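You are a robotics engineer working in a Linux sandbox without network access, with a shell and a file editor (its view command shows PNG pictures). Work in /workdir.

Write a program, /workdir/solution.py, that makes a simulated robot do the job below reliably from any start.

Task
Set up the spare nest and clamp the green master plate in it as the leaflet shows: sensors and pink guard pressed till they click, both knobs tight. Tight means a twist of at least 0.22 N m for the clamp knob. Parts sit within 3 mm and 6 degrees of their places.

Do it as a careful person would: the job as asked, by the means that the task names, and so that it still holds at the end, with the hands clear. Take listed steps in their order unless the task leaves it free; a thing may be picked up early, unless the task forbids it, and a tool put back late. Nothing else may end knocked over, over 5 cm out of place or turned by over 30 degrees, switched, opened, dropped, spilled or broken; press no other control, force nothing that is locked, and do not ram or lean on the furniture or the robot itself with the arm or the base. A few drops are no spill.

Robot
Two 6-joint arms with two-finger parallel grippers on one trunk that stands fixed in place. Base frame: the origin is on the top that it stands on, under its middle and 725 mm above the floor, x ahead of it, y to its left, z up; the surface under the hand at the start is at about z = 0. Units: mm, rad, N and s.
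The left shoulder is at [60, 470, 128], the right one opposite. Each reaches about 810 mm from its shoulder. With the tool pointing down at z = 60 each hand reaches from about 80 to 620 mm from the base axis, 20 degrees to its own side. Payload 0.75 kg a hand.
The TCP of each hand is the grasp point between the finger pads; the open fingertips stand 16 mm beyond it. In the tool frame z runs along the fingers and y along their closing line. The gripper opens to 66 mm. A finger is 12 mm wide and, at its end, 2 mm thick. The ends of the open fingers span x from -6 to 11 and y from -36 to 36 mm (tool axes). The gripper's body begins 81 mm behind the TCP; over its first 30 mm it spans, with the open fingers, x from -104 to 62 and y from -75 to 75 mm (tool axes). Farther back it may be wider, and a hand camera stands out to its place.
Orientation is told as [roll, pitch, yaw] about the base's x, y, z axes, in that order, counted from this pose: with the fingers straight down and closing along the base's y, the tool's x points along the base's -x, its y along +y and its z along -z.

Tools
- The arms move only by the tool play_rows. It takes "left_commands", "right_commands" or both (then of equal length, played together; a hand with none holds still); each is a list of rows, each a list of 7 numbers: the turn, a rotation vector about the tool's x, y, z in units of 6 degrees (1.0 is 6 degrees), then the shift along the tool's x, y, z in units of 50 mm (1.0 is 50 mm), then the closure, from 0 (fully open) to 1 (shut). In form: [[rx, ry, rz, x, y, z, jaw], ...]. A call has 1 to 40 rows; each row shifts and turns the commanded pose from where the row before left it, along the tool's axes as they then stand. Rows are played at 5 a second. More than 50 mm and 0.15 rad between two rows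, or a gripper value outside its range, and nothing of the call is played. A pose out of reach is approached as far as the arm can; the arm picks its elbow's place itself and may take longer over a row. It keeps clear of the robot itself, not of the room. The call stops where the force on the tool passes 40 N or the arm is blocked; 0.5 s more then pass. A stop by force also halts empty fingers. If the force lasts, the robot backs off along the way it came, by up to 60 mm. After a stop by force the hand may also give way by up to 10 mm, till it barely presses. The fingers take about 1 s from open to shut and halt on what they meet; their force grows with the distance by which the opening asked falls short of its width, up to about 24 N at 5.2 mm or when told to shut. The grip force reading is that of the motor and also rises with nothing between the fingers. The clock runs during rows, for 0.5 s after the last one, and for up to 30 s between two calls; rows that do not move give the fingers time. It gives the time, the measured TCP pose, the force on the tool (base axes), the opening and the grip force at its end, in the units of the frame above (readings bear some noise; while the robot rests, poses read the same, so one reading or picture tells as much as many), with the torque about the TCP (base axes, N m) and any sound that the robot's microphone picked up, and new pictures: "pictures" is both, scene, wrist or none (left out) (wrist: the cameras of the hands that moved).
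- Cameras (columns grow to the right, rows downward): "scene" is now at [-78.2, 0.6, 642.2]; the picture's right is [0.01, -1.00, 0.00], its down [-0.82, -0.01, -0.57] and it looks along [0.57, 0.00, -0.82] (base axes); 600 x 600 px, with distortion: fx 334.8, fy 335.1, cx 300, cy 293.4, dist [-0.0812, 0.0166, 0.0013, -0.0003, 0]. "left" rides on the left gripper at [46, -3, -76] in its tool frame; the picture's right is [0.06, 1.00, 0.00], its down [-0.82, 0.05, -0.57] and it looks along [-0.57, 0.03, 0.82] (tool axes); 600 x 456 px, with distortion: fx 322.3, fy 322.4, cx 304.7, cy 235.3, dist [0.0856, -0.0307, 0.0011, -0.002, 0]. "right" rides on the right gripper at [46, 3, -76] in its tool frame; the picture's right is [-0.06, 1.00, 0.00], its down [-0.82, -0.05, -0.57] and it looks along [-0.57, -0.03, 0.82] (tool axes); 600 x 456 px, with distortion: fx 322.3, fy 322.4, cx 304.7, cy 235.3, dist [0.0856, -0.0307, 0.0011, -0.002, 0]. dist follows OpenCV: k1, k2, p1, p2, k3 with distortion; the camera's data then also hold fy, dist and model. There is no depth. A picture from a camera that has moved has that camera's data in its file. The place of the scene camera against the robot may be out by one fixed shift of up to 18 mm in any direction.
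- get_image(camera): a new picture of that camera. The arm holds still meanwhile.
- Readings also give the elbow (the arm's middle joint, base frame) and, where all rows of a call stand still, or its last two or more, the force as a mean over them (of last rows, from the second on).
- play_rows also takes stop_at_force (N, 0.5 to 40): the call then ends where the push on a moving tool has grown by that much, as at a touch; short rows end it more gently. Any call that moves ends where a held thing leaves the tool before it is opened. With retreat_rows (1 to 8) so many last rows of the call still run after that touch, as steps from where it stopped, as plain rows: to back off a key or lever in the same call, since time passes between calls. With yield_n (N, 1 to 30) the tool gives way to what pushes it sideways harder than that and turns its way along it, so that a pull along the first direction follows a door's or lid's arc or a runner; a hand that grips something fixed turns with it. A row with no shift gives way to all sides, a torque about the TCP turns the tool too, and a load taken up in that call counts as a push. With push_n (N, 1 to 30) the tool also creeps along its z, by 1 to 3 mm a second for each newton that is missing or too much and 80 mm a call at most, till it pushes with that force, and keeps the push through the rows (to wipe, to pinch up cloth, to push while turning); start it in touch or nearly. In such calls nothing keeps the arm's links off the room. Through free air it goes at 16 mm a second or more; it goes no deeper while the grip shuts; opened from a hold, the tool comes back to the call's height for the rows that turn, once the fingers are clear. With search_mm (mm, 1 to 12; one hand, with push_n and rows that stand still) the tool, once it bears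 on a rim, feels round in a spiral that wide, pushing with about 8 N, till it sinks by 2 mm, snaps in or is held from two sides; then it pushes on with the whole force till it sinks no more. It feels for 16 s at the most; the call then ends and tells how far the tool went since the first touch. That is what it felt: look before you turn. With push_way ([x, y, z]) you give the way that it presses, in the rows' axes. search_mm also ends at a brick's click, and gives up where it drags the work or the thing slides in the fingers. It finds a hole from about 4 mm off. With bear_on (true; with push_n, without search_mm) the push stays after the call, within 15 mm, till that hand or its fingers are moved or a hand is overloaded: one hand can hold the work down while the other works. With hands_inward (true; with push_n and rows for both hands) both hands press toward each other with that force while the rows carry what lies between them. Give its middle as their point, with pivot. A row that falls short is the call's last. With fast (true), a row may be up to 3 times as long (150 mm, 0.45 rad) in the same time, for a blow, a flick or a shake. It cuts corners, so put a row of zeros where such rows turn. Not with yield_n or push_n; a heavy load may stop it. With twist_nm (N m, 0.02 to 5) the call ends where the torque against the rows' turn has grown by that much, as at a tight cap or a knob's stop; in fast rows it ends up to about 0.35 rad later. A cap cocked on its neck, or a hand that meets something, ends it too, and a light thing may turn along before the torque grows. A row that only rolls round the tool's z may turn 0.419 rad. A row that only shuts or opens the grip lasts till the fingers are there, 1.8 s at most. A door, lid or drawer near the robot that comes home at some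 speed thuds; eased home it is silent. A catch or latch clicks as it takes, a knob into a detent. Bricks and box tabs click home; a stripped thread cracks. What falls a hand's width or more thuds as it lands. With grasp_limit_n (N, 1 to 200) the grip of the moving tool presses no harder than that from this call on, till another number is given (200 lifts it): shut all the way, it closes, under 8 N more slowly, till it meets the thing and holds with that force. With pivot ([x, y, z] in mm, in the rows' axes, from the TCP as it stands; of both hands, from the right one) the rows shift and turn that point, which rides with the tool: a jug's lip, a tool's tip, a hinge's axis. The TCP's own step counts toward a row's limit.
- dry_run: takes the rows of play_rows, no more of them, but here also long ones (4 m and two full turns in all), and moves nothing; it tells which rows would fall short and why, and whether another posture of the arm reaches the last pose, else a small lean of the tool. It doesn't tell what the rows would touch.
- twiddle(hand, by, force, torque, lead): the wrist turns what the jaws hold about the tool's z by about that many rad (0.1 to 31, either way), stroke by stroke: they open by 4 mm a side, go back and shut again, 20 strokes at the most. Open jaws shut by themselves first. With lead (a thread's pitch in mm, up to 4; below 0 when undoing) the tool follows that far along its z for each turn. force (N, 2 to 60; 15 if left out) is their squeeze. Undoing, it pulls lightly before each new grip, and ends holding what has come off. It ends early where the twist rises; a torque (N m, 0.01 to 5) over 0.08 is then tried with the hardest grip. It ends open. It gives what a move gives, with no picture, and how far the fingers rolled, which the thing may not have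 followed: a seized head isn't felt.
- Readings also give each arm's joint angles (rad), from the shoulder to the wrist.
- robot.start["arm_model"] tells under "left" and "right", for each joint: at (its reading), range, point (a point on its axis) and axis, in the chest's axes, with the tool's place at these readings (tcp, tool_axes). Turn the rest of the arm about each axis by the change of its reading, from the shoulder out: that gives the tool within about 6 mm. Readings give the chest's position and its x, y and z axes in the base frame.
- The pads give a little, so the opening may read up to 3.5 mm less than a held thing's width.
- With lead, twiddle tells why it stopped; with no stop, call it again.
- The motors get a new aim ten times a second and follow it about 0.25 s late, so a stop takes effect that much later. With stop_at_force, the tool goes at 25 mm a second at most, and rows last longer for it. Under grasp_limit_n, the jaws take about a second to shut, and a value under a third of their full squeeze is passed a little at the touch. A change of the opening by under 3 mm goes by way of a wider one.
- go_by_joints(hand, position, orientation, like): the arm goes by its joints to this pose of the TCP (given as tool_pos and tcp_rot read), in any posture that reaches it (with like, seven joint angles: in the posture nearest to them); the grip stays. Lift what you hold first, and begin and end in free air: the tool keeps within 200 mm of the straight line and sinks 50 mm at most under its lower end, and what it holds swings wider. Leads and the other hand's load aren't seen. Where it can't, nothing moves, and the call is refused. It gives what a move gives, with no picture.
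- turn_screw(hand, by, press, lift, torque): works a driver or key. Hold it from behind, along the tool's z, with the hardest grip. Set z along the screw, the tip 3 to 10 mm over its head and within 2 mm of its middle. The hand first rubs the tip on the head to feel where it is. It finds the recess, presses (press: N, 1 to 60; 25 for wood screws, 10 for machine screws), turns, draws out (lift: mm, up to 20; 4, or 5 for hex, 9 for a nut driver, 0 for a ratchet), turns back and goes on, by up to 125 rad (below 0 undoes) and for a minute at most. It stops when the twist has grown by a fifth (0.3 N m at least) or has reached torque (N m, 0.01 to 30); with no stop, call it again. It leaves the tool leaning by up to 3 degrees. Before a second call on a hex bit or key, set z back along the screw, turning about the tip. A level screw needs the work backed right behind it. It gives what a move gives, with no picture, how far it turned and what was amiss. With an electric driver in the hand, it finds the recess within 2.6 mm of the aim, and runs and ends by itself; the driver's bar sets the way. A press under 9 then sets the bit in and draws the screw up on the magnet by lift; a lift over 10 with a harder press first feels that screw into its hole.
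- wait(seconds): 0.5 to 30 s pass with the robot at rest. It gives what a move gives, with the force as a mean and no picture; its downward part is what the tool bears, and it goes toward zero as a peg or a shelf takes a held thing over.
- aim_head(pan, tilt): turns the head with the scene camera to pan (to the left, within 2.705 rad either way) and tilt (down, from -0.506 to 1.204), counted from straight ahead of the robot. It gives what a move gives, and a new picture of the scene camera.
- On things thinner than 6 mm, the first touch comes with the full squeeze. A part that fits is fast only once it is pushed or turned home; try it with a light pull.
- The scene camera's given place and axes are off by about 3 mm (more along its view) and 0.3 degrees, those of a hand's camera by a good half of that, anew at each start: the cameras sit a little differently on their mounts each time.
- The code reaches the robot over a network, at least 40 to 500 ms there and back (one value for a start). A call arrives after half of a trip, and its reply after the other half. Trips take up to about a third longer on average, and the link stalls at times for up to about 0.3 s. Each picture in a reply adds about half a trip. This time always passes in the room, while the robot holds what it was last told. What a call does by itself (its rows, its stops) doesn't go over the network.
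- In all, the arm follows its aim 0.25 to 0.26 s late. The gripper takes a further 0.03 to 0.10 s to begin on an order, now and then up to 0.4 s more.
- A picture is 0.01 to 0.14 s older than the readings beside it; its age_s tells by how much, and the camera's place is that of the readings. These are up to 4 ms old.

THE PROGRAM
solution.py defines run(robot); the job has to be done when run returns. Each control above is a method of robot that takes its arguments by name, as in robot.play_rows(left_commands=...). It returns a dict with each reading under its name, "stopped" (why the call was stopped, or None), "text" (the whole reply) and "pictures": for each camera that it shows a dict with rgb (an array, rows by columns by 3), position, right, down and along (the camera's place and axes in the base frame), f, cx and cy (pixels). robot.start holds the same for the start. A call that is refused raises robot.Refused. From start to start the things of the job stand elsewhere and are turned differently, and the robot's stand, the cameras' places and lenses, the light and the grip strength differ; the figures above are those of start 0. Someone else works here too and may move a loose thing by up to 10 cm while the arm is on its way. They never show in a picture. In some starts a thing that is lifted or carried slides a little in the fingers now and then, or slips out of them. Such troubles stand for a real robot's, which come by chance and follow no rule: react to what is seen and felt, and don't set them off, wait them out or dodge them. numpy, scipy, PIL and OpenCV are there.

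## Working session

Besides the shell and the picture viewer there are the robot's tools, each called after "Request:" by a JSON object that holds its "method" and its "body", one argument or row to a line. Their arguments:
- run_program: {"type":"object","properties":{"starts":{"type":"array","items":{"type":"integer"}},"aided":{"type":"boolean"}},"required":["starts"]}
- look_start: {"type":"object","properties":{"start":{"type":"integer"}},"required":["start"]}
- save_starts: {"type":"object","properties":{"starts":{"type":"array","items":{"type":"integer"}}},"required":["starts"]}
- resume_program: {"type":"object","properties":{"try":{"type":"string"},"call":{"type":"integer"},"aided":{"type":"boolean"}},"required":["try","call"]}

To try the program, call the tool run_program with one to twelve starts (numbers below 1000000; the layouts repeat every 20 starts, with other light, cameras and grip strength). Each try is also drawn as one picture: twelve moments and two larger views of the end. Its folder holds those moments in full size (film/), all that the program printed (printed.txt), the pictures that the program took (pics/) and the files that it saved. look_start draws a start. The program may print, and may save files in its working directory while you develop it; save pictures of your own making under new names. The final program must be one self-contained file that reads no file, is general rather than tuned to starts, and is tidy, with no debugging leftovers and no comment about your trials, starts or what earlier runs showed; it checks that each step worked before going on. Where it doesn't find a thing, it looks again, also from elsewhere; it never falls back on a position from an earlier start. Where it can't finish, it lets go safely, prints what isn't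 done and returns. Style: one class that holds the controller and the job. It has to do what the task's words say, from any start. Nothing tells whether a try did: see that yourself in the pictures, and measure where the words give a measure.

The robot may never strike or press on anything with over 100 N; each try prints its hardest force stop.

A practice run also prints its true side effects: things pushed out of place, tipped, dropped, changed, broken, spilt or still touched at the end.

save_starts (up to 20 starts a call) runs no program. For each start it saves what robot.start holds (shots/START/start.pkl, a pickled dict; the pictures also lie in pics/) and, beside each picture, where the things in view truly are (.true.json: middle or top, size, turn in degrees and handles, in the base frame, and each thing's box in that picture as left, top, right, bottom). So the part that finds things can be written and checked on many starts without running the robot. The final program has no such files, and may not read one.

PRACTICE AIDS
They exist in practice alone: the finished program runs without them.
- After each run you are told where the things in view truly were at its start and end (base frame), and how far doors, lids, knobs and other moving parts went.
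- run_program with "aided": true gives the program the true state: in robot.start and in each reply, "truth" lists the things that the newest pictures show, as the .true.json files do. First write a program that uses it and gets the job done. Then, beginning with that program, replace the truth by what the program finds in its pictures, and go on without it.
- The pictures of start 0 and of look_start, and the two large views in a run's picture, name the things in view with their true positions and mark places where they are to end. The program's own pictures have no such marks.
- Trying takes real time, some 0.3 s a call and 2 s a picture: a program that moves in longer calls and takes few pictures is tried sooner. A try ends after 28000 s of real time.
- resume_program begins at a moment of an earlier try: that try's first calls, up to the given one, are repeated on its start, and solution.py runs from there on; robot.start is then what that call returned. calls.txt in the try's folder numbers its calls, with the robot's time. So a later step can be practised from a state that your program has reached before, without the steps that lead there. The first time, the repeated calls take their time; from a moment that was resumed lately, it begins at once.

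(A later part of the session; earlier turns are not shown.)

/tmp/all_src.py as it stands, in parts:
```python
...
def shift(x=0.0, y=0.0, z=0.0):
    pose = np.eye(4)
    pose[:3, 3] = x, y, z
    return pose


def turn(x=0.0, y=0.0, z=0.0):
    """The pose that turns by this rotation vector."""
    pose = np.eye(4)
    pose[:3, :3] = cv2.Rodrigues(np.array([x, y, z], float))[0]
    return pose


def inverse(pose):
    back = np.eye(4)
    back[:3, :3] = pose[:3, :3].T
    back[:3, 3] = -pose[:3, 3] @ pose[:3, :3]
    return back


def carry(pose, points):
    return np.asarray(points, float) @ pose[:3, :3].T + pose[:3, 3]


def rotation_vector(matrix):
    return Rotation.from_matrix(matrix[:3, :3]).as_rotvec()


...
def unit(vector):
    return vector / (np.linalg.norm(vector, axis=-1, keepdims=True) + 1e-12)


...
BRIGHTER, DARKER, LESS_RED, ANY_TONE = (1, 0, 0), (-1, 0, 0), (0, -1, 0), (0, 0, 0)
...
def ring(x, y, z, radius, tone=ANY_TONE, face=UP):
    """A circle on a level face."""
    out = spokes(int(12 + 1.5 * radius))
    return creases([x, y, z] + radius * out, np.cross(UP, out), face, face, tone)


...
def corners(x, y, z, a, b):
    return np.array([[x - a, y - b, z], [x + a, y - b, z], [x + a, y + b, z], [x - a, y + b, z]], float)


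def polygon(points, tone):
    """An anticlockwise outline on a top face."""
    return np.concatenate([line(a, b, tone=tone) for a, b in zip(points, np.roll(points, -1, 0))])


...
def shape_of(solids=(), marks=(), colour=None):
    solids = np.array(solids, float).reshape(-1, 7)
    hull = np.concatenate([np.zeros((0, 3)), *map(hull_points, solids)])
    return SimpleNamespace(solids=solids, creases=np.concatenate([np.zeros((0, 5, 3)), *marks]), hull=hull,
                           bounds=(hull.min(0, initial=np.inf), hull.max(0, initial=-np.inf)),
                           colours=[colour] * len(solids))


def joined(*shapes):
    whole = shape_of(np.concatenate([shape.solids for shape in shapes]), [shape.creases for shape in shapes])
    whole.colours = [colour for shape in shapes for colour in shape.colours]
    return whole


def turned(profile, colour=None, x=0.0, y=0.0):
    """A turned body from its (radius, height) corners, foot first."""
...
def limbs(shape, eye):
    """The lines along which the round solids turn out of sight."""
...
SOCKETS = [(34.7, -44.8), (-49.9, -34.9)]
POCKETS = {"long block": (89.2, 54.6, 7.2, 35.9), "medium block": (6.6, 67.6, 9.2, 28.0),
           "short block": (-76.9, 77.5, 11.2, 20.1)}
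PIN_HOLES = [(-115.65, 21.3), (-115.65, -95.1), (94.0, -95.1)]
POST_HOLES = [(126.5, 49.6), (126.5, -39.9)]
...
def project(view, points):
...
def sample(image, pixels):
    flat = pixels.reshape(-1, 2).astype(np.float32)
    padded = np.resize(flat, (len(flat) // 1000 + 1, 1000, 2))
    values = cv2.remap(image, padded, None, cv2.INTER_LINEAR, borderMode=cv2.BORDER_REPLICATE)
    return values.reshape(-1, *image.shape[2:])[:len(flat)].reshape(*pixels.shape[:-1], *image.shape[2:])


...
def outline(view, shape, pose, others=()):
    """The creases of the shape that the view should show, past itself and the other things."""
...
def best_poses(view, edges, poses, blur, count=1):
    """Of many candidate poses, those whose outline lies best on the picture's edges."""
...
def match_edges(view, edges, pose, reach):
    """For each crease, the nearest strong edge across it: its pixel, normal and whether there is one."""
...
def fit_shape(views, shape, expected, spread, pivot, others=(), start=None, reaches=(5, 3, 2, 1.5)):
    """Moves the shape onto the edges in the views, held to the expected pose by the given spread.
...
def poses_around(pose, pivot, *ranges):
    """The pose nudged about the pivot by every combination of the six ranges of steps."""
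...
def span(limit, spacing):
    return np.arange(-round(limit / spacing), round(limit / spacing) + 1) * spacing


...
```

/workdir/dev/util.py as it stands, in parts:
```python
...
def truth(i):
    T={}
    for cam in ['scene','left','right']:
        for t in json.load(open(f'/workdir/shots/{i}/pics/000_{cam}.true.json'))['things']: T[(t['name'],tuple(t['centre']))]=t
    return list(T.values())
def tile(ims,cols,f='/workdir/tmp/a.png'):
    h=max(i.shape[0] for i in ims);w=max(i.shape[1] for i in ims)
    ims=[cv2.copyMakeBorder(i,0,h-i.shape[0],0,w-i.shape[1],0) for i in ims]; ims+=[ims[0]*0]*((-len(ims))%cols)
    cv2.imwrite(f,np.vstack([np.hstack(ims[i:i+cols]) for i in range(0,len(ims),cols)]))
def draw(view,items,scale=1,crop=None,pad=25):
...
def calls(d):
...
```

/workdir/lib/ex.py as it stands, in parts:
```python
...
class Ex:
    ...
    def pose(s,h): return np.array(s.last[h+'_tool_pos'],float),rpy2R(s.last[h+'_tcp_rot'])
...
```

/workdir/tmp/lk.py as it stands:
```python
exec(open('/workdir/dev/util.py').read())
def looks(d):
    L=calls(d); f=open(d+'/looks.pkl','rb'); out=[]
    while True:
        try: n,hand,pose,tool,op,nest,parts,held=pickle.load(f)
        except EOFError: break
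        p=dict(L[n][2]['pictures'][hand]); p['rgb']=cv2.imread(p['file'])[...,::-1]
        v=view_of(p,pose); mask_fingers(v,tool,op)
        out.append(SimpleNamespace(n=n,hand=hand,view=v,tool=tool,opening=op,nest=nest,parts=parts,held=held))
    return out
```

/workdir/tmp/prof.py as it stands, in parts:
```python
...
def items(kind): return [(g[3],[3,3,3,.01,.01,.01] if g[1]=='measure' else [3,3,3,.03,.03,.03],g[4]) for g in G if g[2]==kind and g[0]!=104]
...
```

View /workdir/tmp/a.png

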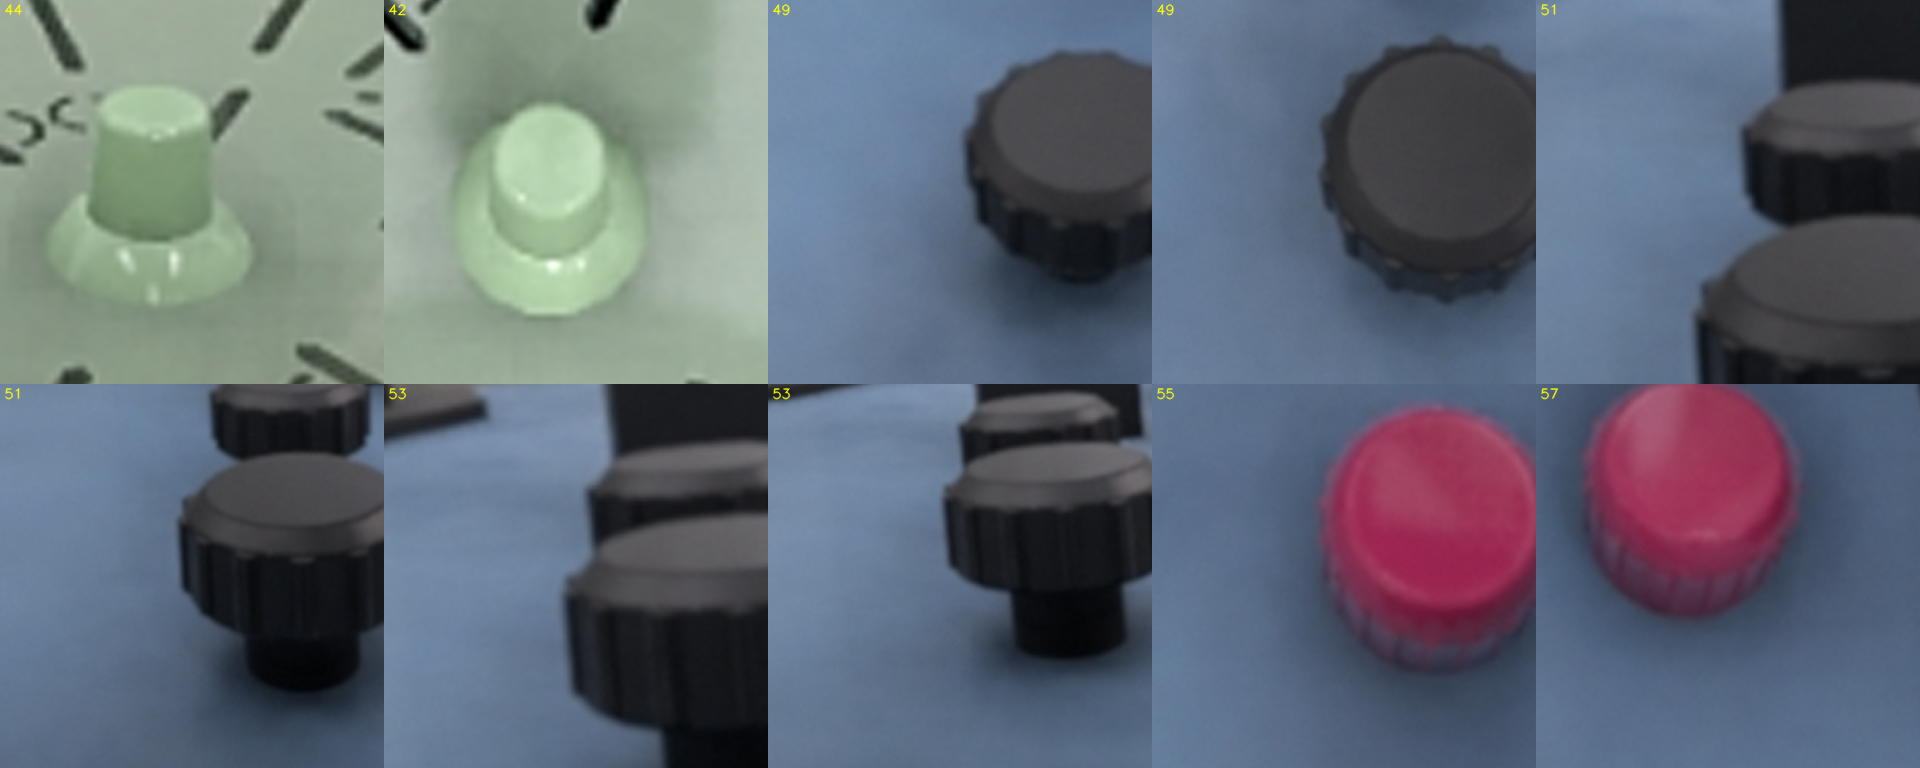

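```bash
cd /workdir && python - <<'EOF'
exec(open('/workdir/tmp/lk.py').read())
seen={}
for i in range(20):
    for t in truth(i):
        seen.setdefault(t['name'],set()).add((tuple(t['size']),tuple(t['foot_top_z']),t['tilt']))
for d in glob.glob('/workdir/runs/01[34]*'):
    for n,a,o in calls(d):
        if isinstance(o,dict):
            for t in o.get('truth') or []: seen.setdefault(t['name'],set()).add((tuple(t['size']),tuple(t['foot_top_z']),t['tilt']))
for k,v in seen.items(): print(k,len(v),sorted(v,key=lambda x:(x[2],x[1]))[:4])
EOF
```

```text
nest pin 50 [((27.0, 27.0, 58.0), (0.0, 59.0), 0), ((27.0, 27.0, 58.0), (5.0, 64.0), 0), ((27.0, 27.0, 58.0), (50.0, 109.0), 0), ((27.0, 27.0, 58.0), (51.0, 109.0), 0)]
guide post 70 [((16.0, 16.0, 71.0), (5.0, 76.0), 0), ((16.0, 16.0, 71.0), (56.0, 127.0), 0), ((16.0, 16.0, 71.0), (57.0, 128.0), 0), ((16.0, 16.0, 71.0), (5.0, 76.0), 1)]
long rest block 48 [((72.0, 14.0, 50.0), (0.0, 50.0), 0), ((72.0, 14.0, 50.0), (35.0, 85.0), 0), ((72.0, 14.0, 50.0), (46.0, 97.0), 0), ((72.0, 14.0, 50.0), (47.0, 97.0), 0)]
medium rest block 38 [((56.0, 18.0, 50.0), (0.0, 50.0), 0), ((56.0, 18.0, 50.0), (4.0, 54.0), 0), ((56.0, 18.0, 50.0), (15.0, 65.0), 0), ((56.0, 18.0, 50.0), (16.0, 66.0), 0)]
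short rest block 1 [((40.0, 22.0, 50.0), (0.0, 50.0), 0)]
clamp pillar 35 [((53.0, 24.0, 43.0), (0.0, 43.0), 0), ((53.0, 24.0, 43.0), (16.0, 59.0), 0), ((53.0, 24.0, 43.0), (22.0, 66.0), 0), ((53.0, 24.0, 43.0), (49.0, 93.0), 0)]
clamp finger 32 [((71.0, 22.0, 10.0), (0.0, 10.0), 0), ((71.0, 22.0, 10.0), (49.0, 60.0), 0), ((71.0, 22.0, 10.0), (50.0, 60.0), 0), ((71.0, 22.0, 10.0), (59.0, 69.0), 0)]
brass collar 34 [((22.0, 22.0, 9.0), (0.0, 9.0), 0), ((22.0, 22.0, 9.0), (51.0, 60.0), 0), ((22.0, 22.0, 9.0), (69.0, 78.0), 0), ((22.0, 22.0, 9.0), (70.0, 79.0), 0)]
green master plate 1 [((223.0, 323.0, 15.0), (40.0, 55.0), 0)]
orange sensor 12 [((18.0, 18.0, 45.0), (0.0, 45.0), 0), ((18.0, 18.0, 45.0), (5.0, 50.0), 0), ((18.0, 18.0, 45.0), (22.0, 67.0), 0), ((18.0, 18.0, 45.0), (26.0, 71.0), 0)]
```

```bash
cd /workdir && cat > tmp/prof2.py <<'EOF'
exec(open('/workdir/tmp/lk.py').read())
def tune(make,p,free,items,rounds=4,zoom=9500):
    p=dict(p); poses=[it[2] for it in items]
    def score(p,keep=False):
        s=make(**p); tot=0
        for i,(v,spread,_) in enumerate(items):
            f=fit_shape([v],s,poses[i],spread,poses[i][:3,3]+poses[i][:3,2]*10,reaches=(5,3,2,1.5) if keep else (2,1.5))
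            if keep: poses[i]=f.pose
            e=outline(v,s,f.pose); px,nn,ok=match_edges(v,e,f.pose,2); m=((project(v,carry(f.pose,e[:,0]))-px)*nn).sum(1)
            tot+=np.mean(ok*np.exp(-.5*(m/.5)**2))
        return tot/len(items)
    for r in range(rounds):
        score(p,True)
        for k in free:
            ds=np.array([-2,-1,0,1,2])*(.6,.4,.25,.15)[r]; sc=[score({**p,k:p[k]+d}) for d in ds]; p[k]=round(p[k]+ds[np.argmax(sc)],2)
        print(r,round(max(sc),3),{k:float(v) for k,v in p.items()},flush=True)
    score(p,True); s=make(**p); print([q[:3,3] for q in poses])
    return [draw(v,[(s,q)],scale=150/r,crop=(carry(q,[0,0,s.bounds[1][2]/2]),r)) for (v,_,_),q in zip(items,poses) for r in [zoom/np.linalg.norm(v.pose[:3,3]-carry(q,[0,0,10]))]]
def snap(v,shape,pose,reach=12):
    e=outline(v,shape,pose); return best_poses(v,e,poses_around(pose,pose[:3,3],span(reach,.7),span(reach,.7),0,0,0,0),1.5)[0]
EOF
python - <<'EOF'
exec(open('/workdir/tmp/prof2.py').read())
K={k.n:k for k in looks('/workdir/runs/014_start20')}
mk=lambda rh,zh,r,zr,rt,zt: turned([(rh,0),(rh,zh),(r,zh),(r,zr),(rt,zt)])
p=dict(rh=8,zh=13,r=17,zr=25,rt=13,zt=28)
sp=[3,3,.01,.001,.001,.001]
items=[(K[n].view,sp,snap(K[n].view,mk(**p),shift(*c,0))) for n,c in ((49,(137,40)),(49,(127,-22)),(51,(130,-22)),(53,(130,-22)))]
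print([i[2][:3,3] for i in items])
ims=tune(mk,p,['r','zr','rt','zt','rh','zh'],items,zoom=8500)
mk=lambda r,zr,rt,zt: turned([(r,0),(r,zr),(rt,zt)])
p=dict(r=13,zr=19,rt=11.5,zt=20)
items=[(K[n].view,sp,snap(K[n].view,mk(**p),shift(138,-366,0))) for n in (55,57)]
ims+=tune(mk,p,['r','zr','rt','zt'],items,zoom=8500)
mk=lambda r0,z1,r1,rt,zt: turned([(r0,0),(r1,z1),(rt,zt)])
p=dict(r0=7,z1=3,r1=4.3,rt=3.8,zt=13)
items=[(K[n].view,sp,snap(K[n].view,mk(**p),shift(412,368,42),4)) for n in (44,42,46,40)]
ims+=tune(mk,p,['r0','z1','r1','rt','zt'],items,zoom=4500)
tile(ims,5)
EOF
```

```text
[array([148.9,  42.8,   0. ]), array([138.9, -15.7,   0. ]), array([141.9, -18.5,   0. ]), array([141.9, -11.5,   0. ])]
0 0.432 {'rh': 8.6, 'zh': 13.0, 'r': 15.8, 'zr': 25.0, 'rt': 13.0, 'zt': 28.0}
1 0.447 {'rh': 8.6, 'zh': 13.0, 'r': 16.2, 'zr': 25.4, 'rt': 13.0, 'zt': 28.0}
2 0.468 {'rh': 8.6, 'zh': 13.0, 'r': 16.2, 'zr': 25.15, 'rt': 13.0, 'zt': 27.75}
3 0.477 {'rh': 8.6, 'zh': 13.15, 'r': 16.35, 'zr': 25.15, 'rt': 13.15, 'zt': 27.9}
[array([149.94,  42.18,   0.  ]), array([140.9 , -16.44,   0.  ]), array([141.67, -18.63,  -0.  ]), array([143.76, -11.37,   0.  ])]
0 0.483 {'r': 11.8, 'zr': 19.6, 'rt': 10.3, 'zt': 21.2}
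1 0.527 {'r': 11.8, 'zr': 20.4, 'rt': 9.5, 'zt': 20.4}
2 0.537 {'r': 11.8, 'zr': 20.65, 'rt': 9.0, 'zt': 19.9}
3 0.533 {'r': 11.8, 'zr': 20.8, 'rt': 8.7, 'zt': 19.6}
[array([ 144.8 , -362.36,    0.  ]), array([ 145.08, -360.41,    0.  ])]
0 0.597 {'r0': 7.0, 'z1': 3.0, 'r1': 4.3, 'rt': 3.8, 'zt': 11.8}
1 0.656 {'r0': 7.4, 'z1': 3.0, 'r1': 4.3, 'rt': 3.4, 'zt': 11.0}
2 0.741 {'r0': 7.4, 'z1': 2.75, 'r1': 4.55, 'rt': 3.65, 'zt': 10.5}
3 0.779 {'r0': 7.4, 'z1': 3.05, 'r1': 4.4, 'rt': 3.8, 'zt': 10.8}
[array([415.12, 370.1 ,  42.  ]), array([412.81, 369.57,  42.  ]), array([412.2 , 369.14,  42.  ]), array([413.98, 368.51,  42.  ])]
```

View /workdir/tmp/a.png

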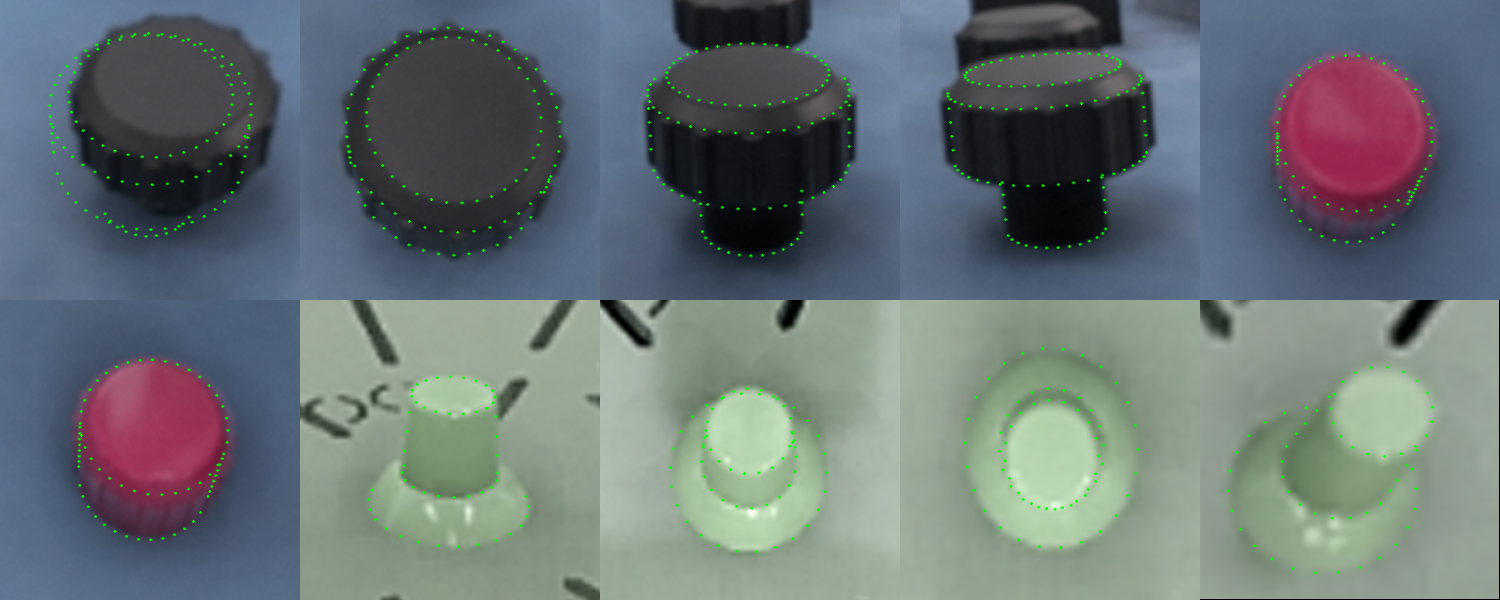

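```bash
cd /workdir && cat > tmp/nestba.py <<'EOF'
exec(open('/workdir/tmp/lk.py').read())
V=[]
for s in (0,20,40,60,80):
    K=looks(f'/workdir/runs/014_start{s}')
    V+=[(k.view,k.nest) for k in K if not k.parts and not k.held]
print(len(V))
T=16.; k=1.0048
F={'edge':dict(x=-.4,y=0,a=145,b=175),'R':dict(x=-80.3,y=142.8,r=21.85,r2=23.85)}
for n,(x,y,a,b) in POCKETS.items(): F[n]=dict(x=x*k,y=y*k,a=a*k,b=b*k)
for i,(x,y) in enumerate(SOCKETS): F[f'sock{i}']=dict(x=x*k,y=y*k,r=10.1)
for i,(x,y) in enumerate(PIN_HOLES): F[f'pin{i}']=dict(x=x*k,y=y*k,r=5)
for i,(x,y) in enumerate(POST_HOLES): F[f'post{i}']=dict(x=x*k,y=y*k,r=3.7)
for i,(x,y,_) in enumerate(corners(0,0,0,127.3,158)): F[f'screw{i}']=dict(x=x,y=y,r=2.2,r2=5.8)
for s in (-1,1): F[f'stud{s}']=dict(x=9.5,y=s*132.5,r=3.75,t=86); F[f'dowel{s}']=dict(x=9.5,y=s*157.5,r=2.8,t=72.5)
def feat(n,p):
    if n=='edge': return shape_of(marks=[polygon(corners(p['x'],p['y'],T,p['a'],p['b']),DARKER)])
    if 'block' in n: return shape_of(marks=[polygon(corners(p['x'],p['y'],T,p['a'],p['b']),BRIGHTER)])
    if n=='R': return shape_of(marks=[ring(p['x'],p['y'],T,p['r'],DARKER),ring(p['x'],p['y'],T,p['r2'],BRIGHTER)])
    if 'screw' in n: return shape_of(marks=[ring(p['x'],p['y'],T,p['r'],BRIGHTER),ring(p['x'],p['y'],T,p['r2'],DARKER)])
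    if 'sock' in n: return shape_of(marks=[ring(p['x'],p['y'],T,p['r'],LESS_RED)])
    if 'stud' in n: return turned([(p['r'],T),(p['r'],p['t']-.8),(p['r']-.75,p['t'])],'grey',p['x'],p['y'])
    if 'dowel' in n: return shape_of([(1,p['x'],p['y'],T,p['t'],p['r'],p['r'])])
    return shape_of(marks=[ring(p['x'],p['y'],T,p['r'],BRIGHTER)])
poses=[n for v,n in V]
for it in range(4):
    S=joined(*[feat(n,p) for n,p in F.items()]); good=[]
    for i,(v,_) in enumerate(V):
        if it==0: poses[i]=best_poses(v,outline(v,S,poses[i]),poses_around(poses[i],v.pose[:3,3],0,0,0,*[span(.1,.0125)]*3),3)[0]
        f=fit_shape([v],S,poses[i],[30]*3+[.15]*3,v.pose[:3,3],reaches=(10,6,4,3,2,1.5) if it==0 else (2,1.5)); poses[i]=f.pose
        if f.share>.6: good.append((v,f.pose,f.share))
    print(len(good),np.mean([g[2] for g in good]))
    for n,p in F.items():
        keys=list(p); A=[];b=[]
        for v,P,_ in good:
            eye=carry(inverse(P),v.pose[:3,3])
            al=lambda q:(lambda s:np.concatenate([s.creases,*limbs(s,eye)]))(feat(n,q))
            e=al(p); w=unit(eye-e[:,0]); sh=(np.maximum((e[:,2]*w).sum(1),(e[:,3]*w).sum(1))>.05)&(sample(v.free,project(v,carry(P,e[:,0])))>.99)
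            if sh.sum()<3: continue
            px,nn,ok=match_edges(v,e[sh],P,1.5); r=lambda q:((project(v,carry(P,al(q)[sh][:,0]))-px)*nn).sum(1)
            try: m=r(p); J=np.array([(r({**p,c:p[c]+1e-4})-m)/1e-4 for c in keys]).T
            except Exception: continue
            A.append(J[ok]); b.append(m[ok])
        A=np.concatenate(A); b=np.concatenate(b); d=np.zeros(len(keys))
        for _ in range(5):
            w=1/(1+((b+A@d)/.5)**2)**2; d=-np.linalg.solve(A.T*w@A+np.eye(len(keys))*2,A.T*w@b)
        for c,x in zip(keys,d): p[c]+=x
        if it==3: print(n,len(b),'in %.2f'%np.mean(abs(b+A@d)<.6),{c:round(float(x),2) for c,x in p.items()})
EOF
time python tmp/nestba.py
```

```text
42
41 0.8988465299364637
41 0.9239979380952901
42 0.917799240514571
42 0.924878124111929
edge 1727 in 0.94 {'x': -0.48, 'y': -0.07, 'a': 144.89, 'b': 175.08}
R 1961 in 0.99 {'x': -80.41, 'y': 143.03, 'r': 21.65, 'r2': 24.01}
long block 1365 in 0.99 {'x': 89.61, 'y': 54.81, 'a': 7.34, 'b': 36.31}
medium block 1686 in 0.99 {'x': 6.58, 'y': 67.81, 'a': 9.34, 'b': 28.34}
short block 1022 in 0.95 {'x': -77.38, 'y': 77.69, 'a': 11.31, 'b': 20.3}
sock0 1120 in 1.00 {'x': 34.74, 'y': -45.06, 'r': 10.38}
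sock1 1119 in 1.00 {'x': -50.35, 'y': -35.05, 'r': 10.36}
pin0 612 in 0.94 {'x': -116.36, 'y': 21.31, 'r': 5.06}
pin1 504 in 0.95 {'x': -116.34, 'y': -95.59, 'r': 5.08}
pin2 475 in 1.00 {'x': 94.49, 'y': -95.61, 'r': 5.06}
post0 437 in 0.98 {'x': 127.13, 'y': 49.82, 'r': 3.92}
post1 410 in 0.99 {'x': 127.04, 'y': -40.15, 'r': 3.95}
screw0 651 in 0.94 {'x': -127.36, 'y': -158.1, 'r': 2.46, 'r2': 5.85}
screw1 736 in 0.87 {'x': 127.16, 'y': -158.24, 'r': 2.14, 'r2': 5.58}
screw2 644 in 0.96 {'x': 127.31, 'y': 158.62, 'r': 2.11, 'r2': 5.42}
screw3 487 in 0.92 {'x': -127.38, 'y': 158.12, 'r': 2.48, 'r2': 5.86}
stud-1 2200 in 0.85 {'x': 9.66, 'y': -132.18, 'r': 3.7, 't': 85.84}
dowel-1 764 in 0.83 {'x': 9.61, 'y': -157.13, 'r': 2.98, 't': 72.5}
stud1 2338 in 0.87 {'x': 9.71, 'y': 132.08, 'r': 3.72, 't': 85.92}
dowel1 890 in 0.81 {'x': 9.58, 'y': 157.14, 'r': 2.99, 't': 72.5}
real	0m31.861s
user	0m29.949s
sys	0m1.683s
```

```bash
cd /workdir && cat > tmp/plateba.py <<'EOF'
exec(open('/workdir/tmp/lk.py').read())
K=looks('/workdir/runs/014_start20'); V=[k.view for k in K if 32<=k.n<=46 and k.n!=44]
T=2.5
F={'edge':dict(x0=-132,x1=114,y0=-111.5,y1=111.5,xt=-209,yt=76.5,z=T+1),'slots':dict(w=.8),'boss':dict(r0=7.4,z1=3,r1=4.4,rt=3.8,zt=11.5)}
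for i,(x,y) in enumerate([(90.6,-95.6),(-120.3,-95.6),(-120.3,21.3)]): F[f'hole{i}']=dict(x=x,y=y,r=5.2)
for i,(x,y) in enumerate([(37,72.5),(18,72.5),(38,41),(18,41)]): F[f'small{i}']=dict(x=x,y=y,r=3)
F['ring']=dict(x=-81.5,y=1,r=7)
def feat(n,p):
    if n=='edge': return shape_of(marks=[polygon(np.array([[p['x1'],p['y0'],p['z']],[p['x1'],p['y1'],p['z']],[p['xt'],p['y1'],p['z']],[p['xt'],p['yt'],p['z']],[p['x0'],p['yt'],p['z']],[p['x0'],p['y0'],p['z']]]),DARKER)])
    if n=='slots': return shape_of(marks=[polygon(carry(turn(z=np.radians(a)),corners(48.5,0,T,11,p['w'])),BRIGHTER)[[*range(6),*range(8,14)]] for a in (0,30,-30,-45,-60,-90,-120,-135,-150,180,150,135,120)])
    if n=='boss': return turned([(p['r0'],T),(p['r1'],T+p['z1']),(p['rt'],T+p['zt'])])
    if n=='ring': return shape_of(marks=[ring(p['x'],p['y'],T+1,p['r'],DARKER)])
    return shape_of(marks=[ring(p['x'],p['y'],T,p['r'],BRIGHTER)])
poses=[shift(408,369,40) for v in V]
for it in range(5):
    S=joined(*[feat(n,p) for n,p in F.items()]); good=[]
    for i,v in enumerate(V):
        if it==0: poses[i]=best_poses(v,outline(v,S,poses[i]),poses_around(poses[i],poses[i][:3,3],span(8,.7),span(8,.7),0,0,0,span(.02,.01)),1.2)[0]
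        f=fit_shape([v],S,poses[i],[3,3,3]+[.03]*3,poses[i][:3,3],reaches=(3,2,1.5) if it==0 else (2,1.5)); poses[i]=f.pose
        good.append((v,f.pose,f.share))
    print([round(g[2],2) for g in good])
    for n,p in F.items():
        if 'hole' in n and it<0: continue
        keys=list(p); A=[];b=[]
        for v,P,_ in good:
            eye=carry(inverse(P),v.pose[:3,3])
            al=lambda q:(lambda s:np.concatenate([s.creases,*limbs(s,eye)]))(feat(n,q))
            e=al(p); w=unit(eye-e[:,0]); sh=(np.maximum((e[:,2]*w).sum(1),(e[:,3]*w).sum(1))>.05)&(sample(v.free,project(v,carry(P,e[:,0])))>.99)
            if sh.sum()<3: continue
            px,nn,ok=match_edges(v,e[sh],P,2); r=lambda q:((project(v,carry(P,al(q)[sh][:,0]))-px)*nn).sum(1)
            try: m=r(p); J=np.array([(r({**p,c:p[c]+1e-4})-m)/1e-4 for c in keys]).T
            except Exception: continue
            A.append(J[ok]); b.append(m[ok])
        A=np.concatenate(A); b=np.concatenate(b); d=np.zeros(len(keys))
        for _ in range(5):
            w=1/(1+((b+A@d)/.7)**2)**2; d=-np.linalg.solve(A.T*w@A+np.eye(len(keys))*2,A.T*w@b)
        for c,x in zip(keys,d): p[c]+=x
        if it==4: print(n,len(b),'in %.2f'%np.mean(abs(b+A@d)<.6),{c:round(float(x),2) for c,x in p.items()})
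for P in poses: print(P[:3,3],np.degrees(rotation_vector(P)))
tile([draw(V[i],[(S,poses[i])],scale=1.5) for i in (1,5)],2)
EOF
time python tmp/plateba.py
```

```text
[0.88, 0.79, 0.79, 0.75, 0.77, 0.7, 0.76]Traceback (most recent call last):
  File "/workdir/tmp/plateba.py", line 34, in <module>
    A=np.concatenate(A); b=np.concatenate(b); d=np.zeros(len(keys))
ValueError: need at least one array to concatenate

real	0m3.690s
user	0m3.209s
sys	0m0.405s
```

```bash
cd /workdir && sed -i 's/y1=111.5,xt=-209,yt=76.5/y1=111.4,xt=-209.3,yt=76.7/' tmp/plateba.py && time python tmp/plateba.py
```

```text
[0.87, 0.78, 0.79, 0.75, 0.76, 0.69, 0.77]
[0.91, 0.85, 0.88, 0.84, 0.85, 0.74, 0.82]
[0.9, 0.85, 0.89, 0.84, 0.87, 0.74, 0.82]
[0.91, 0.85, 0.89, 0.86, 0.86, 0.74, 0.83]
[0.92, 0.86, 0.89, 0.85, 0.87, 0.75, 0.83]
edge 376 in 0.98 {'x0': -132.13, 'x1': 113.64, 'y0': -111.15, 'y1': 111.58, 'xt': -209.3, 'yt': 76.32, 'z': 3.58}
slots 776 in 0.58 {'w': 0.88}
boss 424 in 0.74 {'r0': 7.32, 'z1': 2.28, 'r1': 4.29, 'rt': 3.69, 'zt': 9.92}
hole0 95 in 1.00 {'x': 90.74, 'y': -95.47, 'r': 5.11}
hole1 57 in 1.00 {'x': -120.4, 'y': -95.26, 'r': 5.09}
hole2 71 in 1.00 {'x': -120.41, 'y': 21.73, 'r': 5.11}
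small0 88 in 1.00 {'x': 36.53, 'y': 72.41, 'r': 2.76}
small1 96 in 0.97 {'x': 17.94, 'y': 72.55, 'r': 2.81}
small2 80 in 0.99 {'x': 37.76, 'y': 41.23, 'r': 2.76}
small3 96 in 0.98 {'x': 18.15, 'y': 40.85, 'r': 2.79}
ring 91 in 1.00 {'x': -81.28, 'y': 0.86, 'r': 7.41}
[411.89 368.55  40.58] [-0.2   0.05 -0.27]
[412.44 368.9   40.79] [-0.24  0.06 -0.19]
[412.8  368.9   41.22] [-0.42 -0.05 -0.22]
[412.18 369.52  40.1 ] [-0.23 -0.   -0.11]
[413.13 369.06  41.47] [-0.36 -0.16 -0.03]
[412.48 369.59  41.1 ] [-0.12 -0.03 -0.08]
[412.31 369.04  40.83] [-0.17  0.05 -0.12]
real	0m7.857s
user	0m7.623s
sys	0m0.436s
```

View /workdir/tmp/a.png

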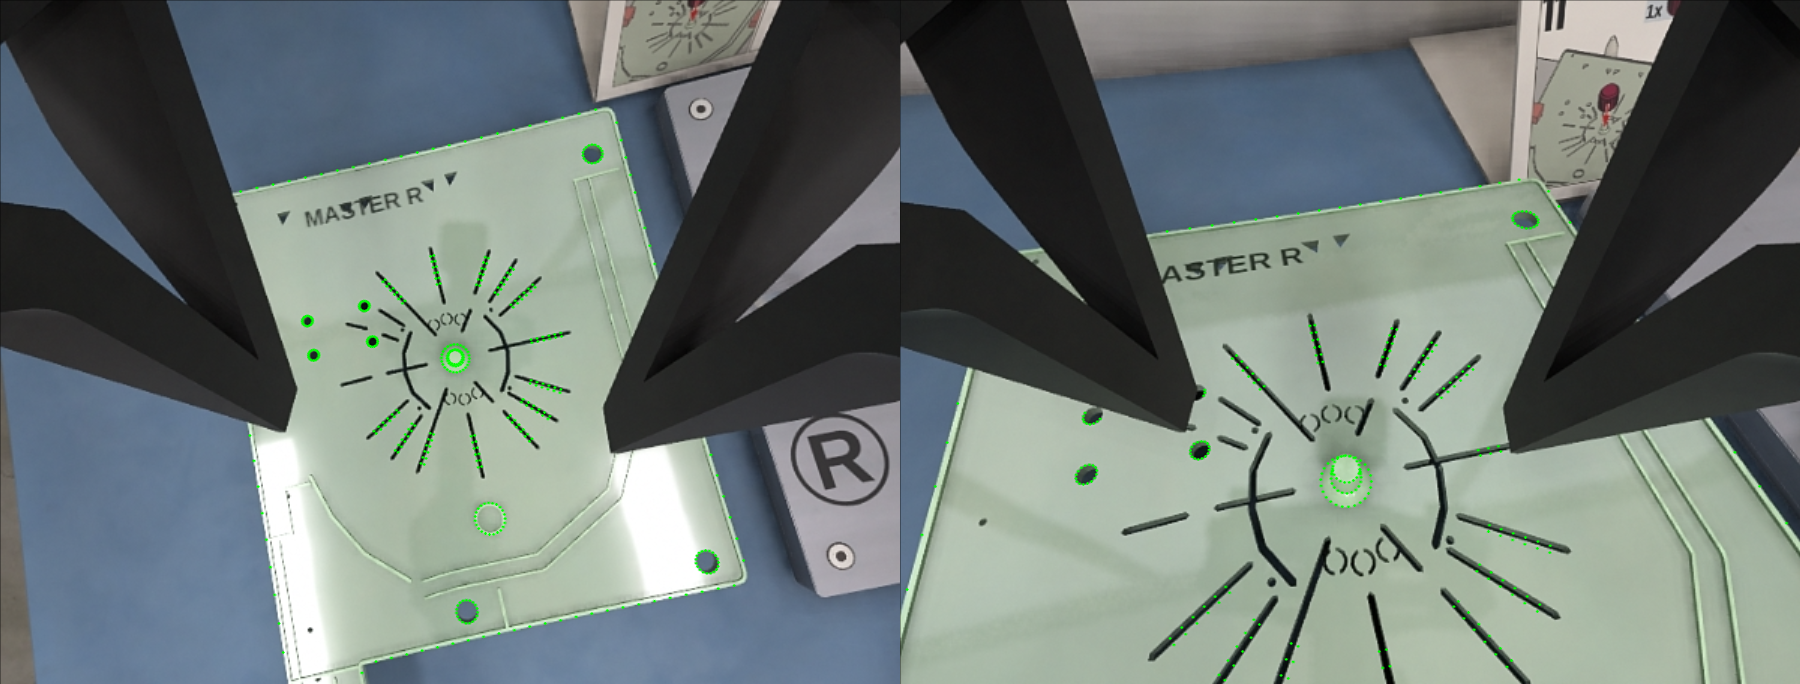

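```bash
cd /workdir && python - <<'EOF'
s=open('tmp/plateba.py').read()
s=s.replace("'slots':dict(w=.8),","").replace("F['ring']","""for a in (0,30,-30,-45,-60,-90,-120,-135,-150,180,150,135,120): F[f'slot{a}']=dict(a=a*1.,w=.8)
F['ring']""",1).replace("""    if n=='slots': return shape_of(marks=[polygon(carry(turn(z=np.radians(a)),corners(48.5,0,T,11,p['w'])),BRIGHTER)[[*range(6),*range(8,14)]] for a in (0,30,-30,-45,-60,-90,-120,-135,-150,180,150,135,120)])""","""    if 'slot' in n: return shape_of(marks=[polygon(carry(turn(z=np.radians(p['a'])),corners(48.5,0,T,11,p['w'])),BRIGHTER)[[*range(6),*range(8,14)]]])""")
exec(s)
EOF
python - <<'EOF'
exec(open('/workdir/tmp/prof2.py').read())
sp=[3,3,1.5,.01,.01,.001]
K=looks('/workdir/runs/014_start0')[-5:]; N=K[0].nest@shift(-.4)
def its(K,shape,xy): return [(k.view,sp,snap(k.view,shape,N@shift(*xy,5),4)) for k in K if len(outline(k.view,shape,N@shift(*xy,5)))>40]
mk=lambda f,rf,r,zs,rt,zt,r2,ze:turned([(rf,11),(rf,f),(r,f),(r,zs),(rt,zs),(rt,zt),(r2,ze)])
p=dict(f=14,rf=13.5,r=7.5,zs=50,rt=4.4,zt=54,r2=1.9,ze=58.5)
ims=tune(mk,p,['r','rf','f','zs','rt','zt','r2','ze'],its(K,mk(**p),(-116,-95.6)))
mk=lambda rb,zb,r,c:joined(turned([(rb,11),(rb,zb)]),turned([(r,zb),(r,45-c),(r-c,45)]))
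p=dict(rb=9,zb=15.4,r=9,c=.6)
ims+=tune(mk,p,['r','rb','zb','c'],its(K,mk(**p),(-50,-35)))
K=looks('/workdir/runs/014_start80')[-3:]; N=K[0].nest@shift(-.4)
mk=lambda r,zc,rt,zb,rb:turned([(rb,11),(r,zb),(r,zc),(rt,71)])
p=dict(r=8,zc=56.6,rt=2.95,zb=12.6,rb=6.5)
ims+=tune(mk,p,['r','zc','rt','zb','rb'],its(K,mk(**p),(127.5,-40.1)))
tile(ims,6)
EOF
```

```text
[0.87, 0.78, 0.79, 0.75, 0.76, 0.69, 0.77]
[0.94, 0.93, 0.97, 0.96, 0.95, 0.89, 0.95]
[0.94, 0.94, 0.97, 0.96, 0.95, 0.93, 0.96]
[0.94, 0.93, 0.97, 0.96, 0.96, 0.93, 0.96]
[0.95, 0.93, 0.96, 0.96, 0.97, 0.93, 0.95]
edge 375 in 0.98 {'x0': -132.11, 'x1': 113.67, 'y0': -111.2, 'y1': 111.53, 'xt': -209.3, 'yt': 76.33, 'z': 3.62}
boss 423 in 0.75 {'r0': 7.28, 'z1': 2.41, 'r1': 4.26, 'rt': 3.67, 'zt': 10.06}
hole0 95 in 1.00 {'x': 90.81, 'y': -95.49, 'r': 5.11}
hole1 57 in 1.00 {'x': -120.37, 'y': -95.41, 'r': 5.1}
hole2 71 in 1.00 {'x': -120.39, 'y': 21.71, 'r': 5.11}
small0 88 in 1.00 {'x': 36.6, 'y': 72.34, 'r': 2.77}
small1 96 in 0.99 {'x': 17.98, 'y': 72.49, 'r': 2.82}
small2 80 in 0.99 {'x': 37.85, 'y': 41.14, 'r': 2.75}
small3 96 in 0.98 {'x': 18.21, 'y': 40.77, 'r': 2.79}
slot0 84 in 0.99 {'a': -0.28, 'w': 0.9}
slot30 72 in 1.00 {'a': 29.49, 'w': 0.91}
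slot-30 67 in 1.00 {'a': -29.95, 'w': 0.91}
slot-45 62 in 1.00 {'a': -44.18, 'w': 0.9}
slot-60 60 in 1.00 {'a': -59.0, 'w': 0.91}
slot-90 54 in 1.00 {'a': -89.66, 'w': 0.92}
slot-120 56 in 0.64 {'a': -119.44, 'w': 0.44}
slot-135 55 in 0.87 {'a': -134.58, 'w': 0.92}
slot-150 48 in 1.00 {'a': -150.0, 'w': 0.89}
slot180 44 in 1.00 {'a': 180.37, 'w': 0.9}
slot150 54 in 1.00 {'a': 148.95, 'w': 0.88}
slot135 57 in 0.86 {'a': 135.41, 'w': 0.89}
slot120 60 in 0.98 {'a': 119.4, 'w': 0.92}
ring 92 in 1.00 {'x': -81.23, 'y': 0.8, 'r': 7.41}
[411.79 368.62  40.43] [-0.22 -0.05 -0.26]
[412.3  368.98  40.77] [-0.26 -0.07 -0.18]
[412.79 368.98  41.11] [-0.35 -0.06 -0.18]
[412.14 369.55  40.04] [-0.19 -0.05 -0.12]
[413.14 369.12  41.34] [-0.24  0.03 -0.02]
[412.47 369.68  41.1 ] [-0.16  0.   -0.11]
[412.24 369.14  40.8 ] [-0.23  0.   -0.15]
0 0.515 {'f': 14.0, 'rf': 12.9, 'r': 7.5, 'zs': 48.8, 'rt': 4.4, 'zt': 54.0, 'r2': 1.9, 'ze': 58.5}
1 0.681 {'f': 13.6, 'rf': 12.9, 'r': 7.1, 'zs': 48.8, 'rt': 4.4, 'zt': 54.0, 'r2': 1.5, 'ze': 58.1}
2 0.76 {'f': 14.1, 'rf': 12.9, 'r': 7.1, 'zs': 48.8, 'rt': 4.15, 'zt': 53.75, 'r2': 1.5, 'ze': 58.1}
3 0.767 {'f': 13.95, 'rf': 12.9, 'r': 7.25, 'zs': 48.8, 'rt': 4.15, 'zt': 53.75, 'r2': 1.5, 'ze': 58.25}
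[array([297.18, -49.93,   2.4 ]), array([296.52, -49.43,   2.14]), array([296.57, -49.97,   2.48]), array([295.86, -49.28,   1.7 ]), array([299.02, -49.98,   2.2 ])]
0 0.522 {'rb': 9.0, 'zb': 14.8, 'r': 9.0, 'c': 0.6}
1 0.66 {'rb': 8.6, 'zb': 14.0, 'r': 8.6, 'c': 0.2}
2 0.685 {'rb': 8.6, 'zb': 13.5, 'r': 8.6, 'c': -0.05}
3 0.712 {'rb': 8.6, 'zb': 13.65, 'r': 8.6, 'c': 0.1}
[array([362.18,   7.83,   2.41]), array([359.9 ,   6.29,   5.56]), array([359.39,   8.4 ,   6.31]), array([361.68,   7.37,   5.24]), array([364.81,   7.8 ,   6.77])]
0 0.611 {'r': 8.0, 'zc': 56.6, 'rt': 2.95, 'zb': 12.0, 'rb': 7.7}
1 0.703 {'r': 8.0, 'zc': 56.6, 'rt': 3.35, 'zb': 12.0, 'rb': 7.7}
2 0.738 {'r': 8.0, 'zc': 56.1, 'rt': 3.1, 'zb': 11.5, 'rb': 7.7}
3 0.744 {'r': 8.0, 'zc': 56.25, 'rt': 3.1, 'zb': 11.5, 'rb': 7.7}
[array([520.47,  24.9 ,   1.53]), array([519.33,  20.99,   1.47]), array([520.73,  21.74,   2.34])]
```

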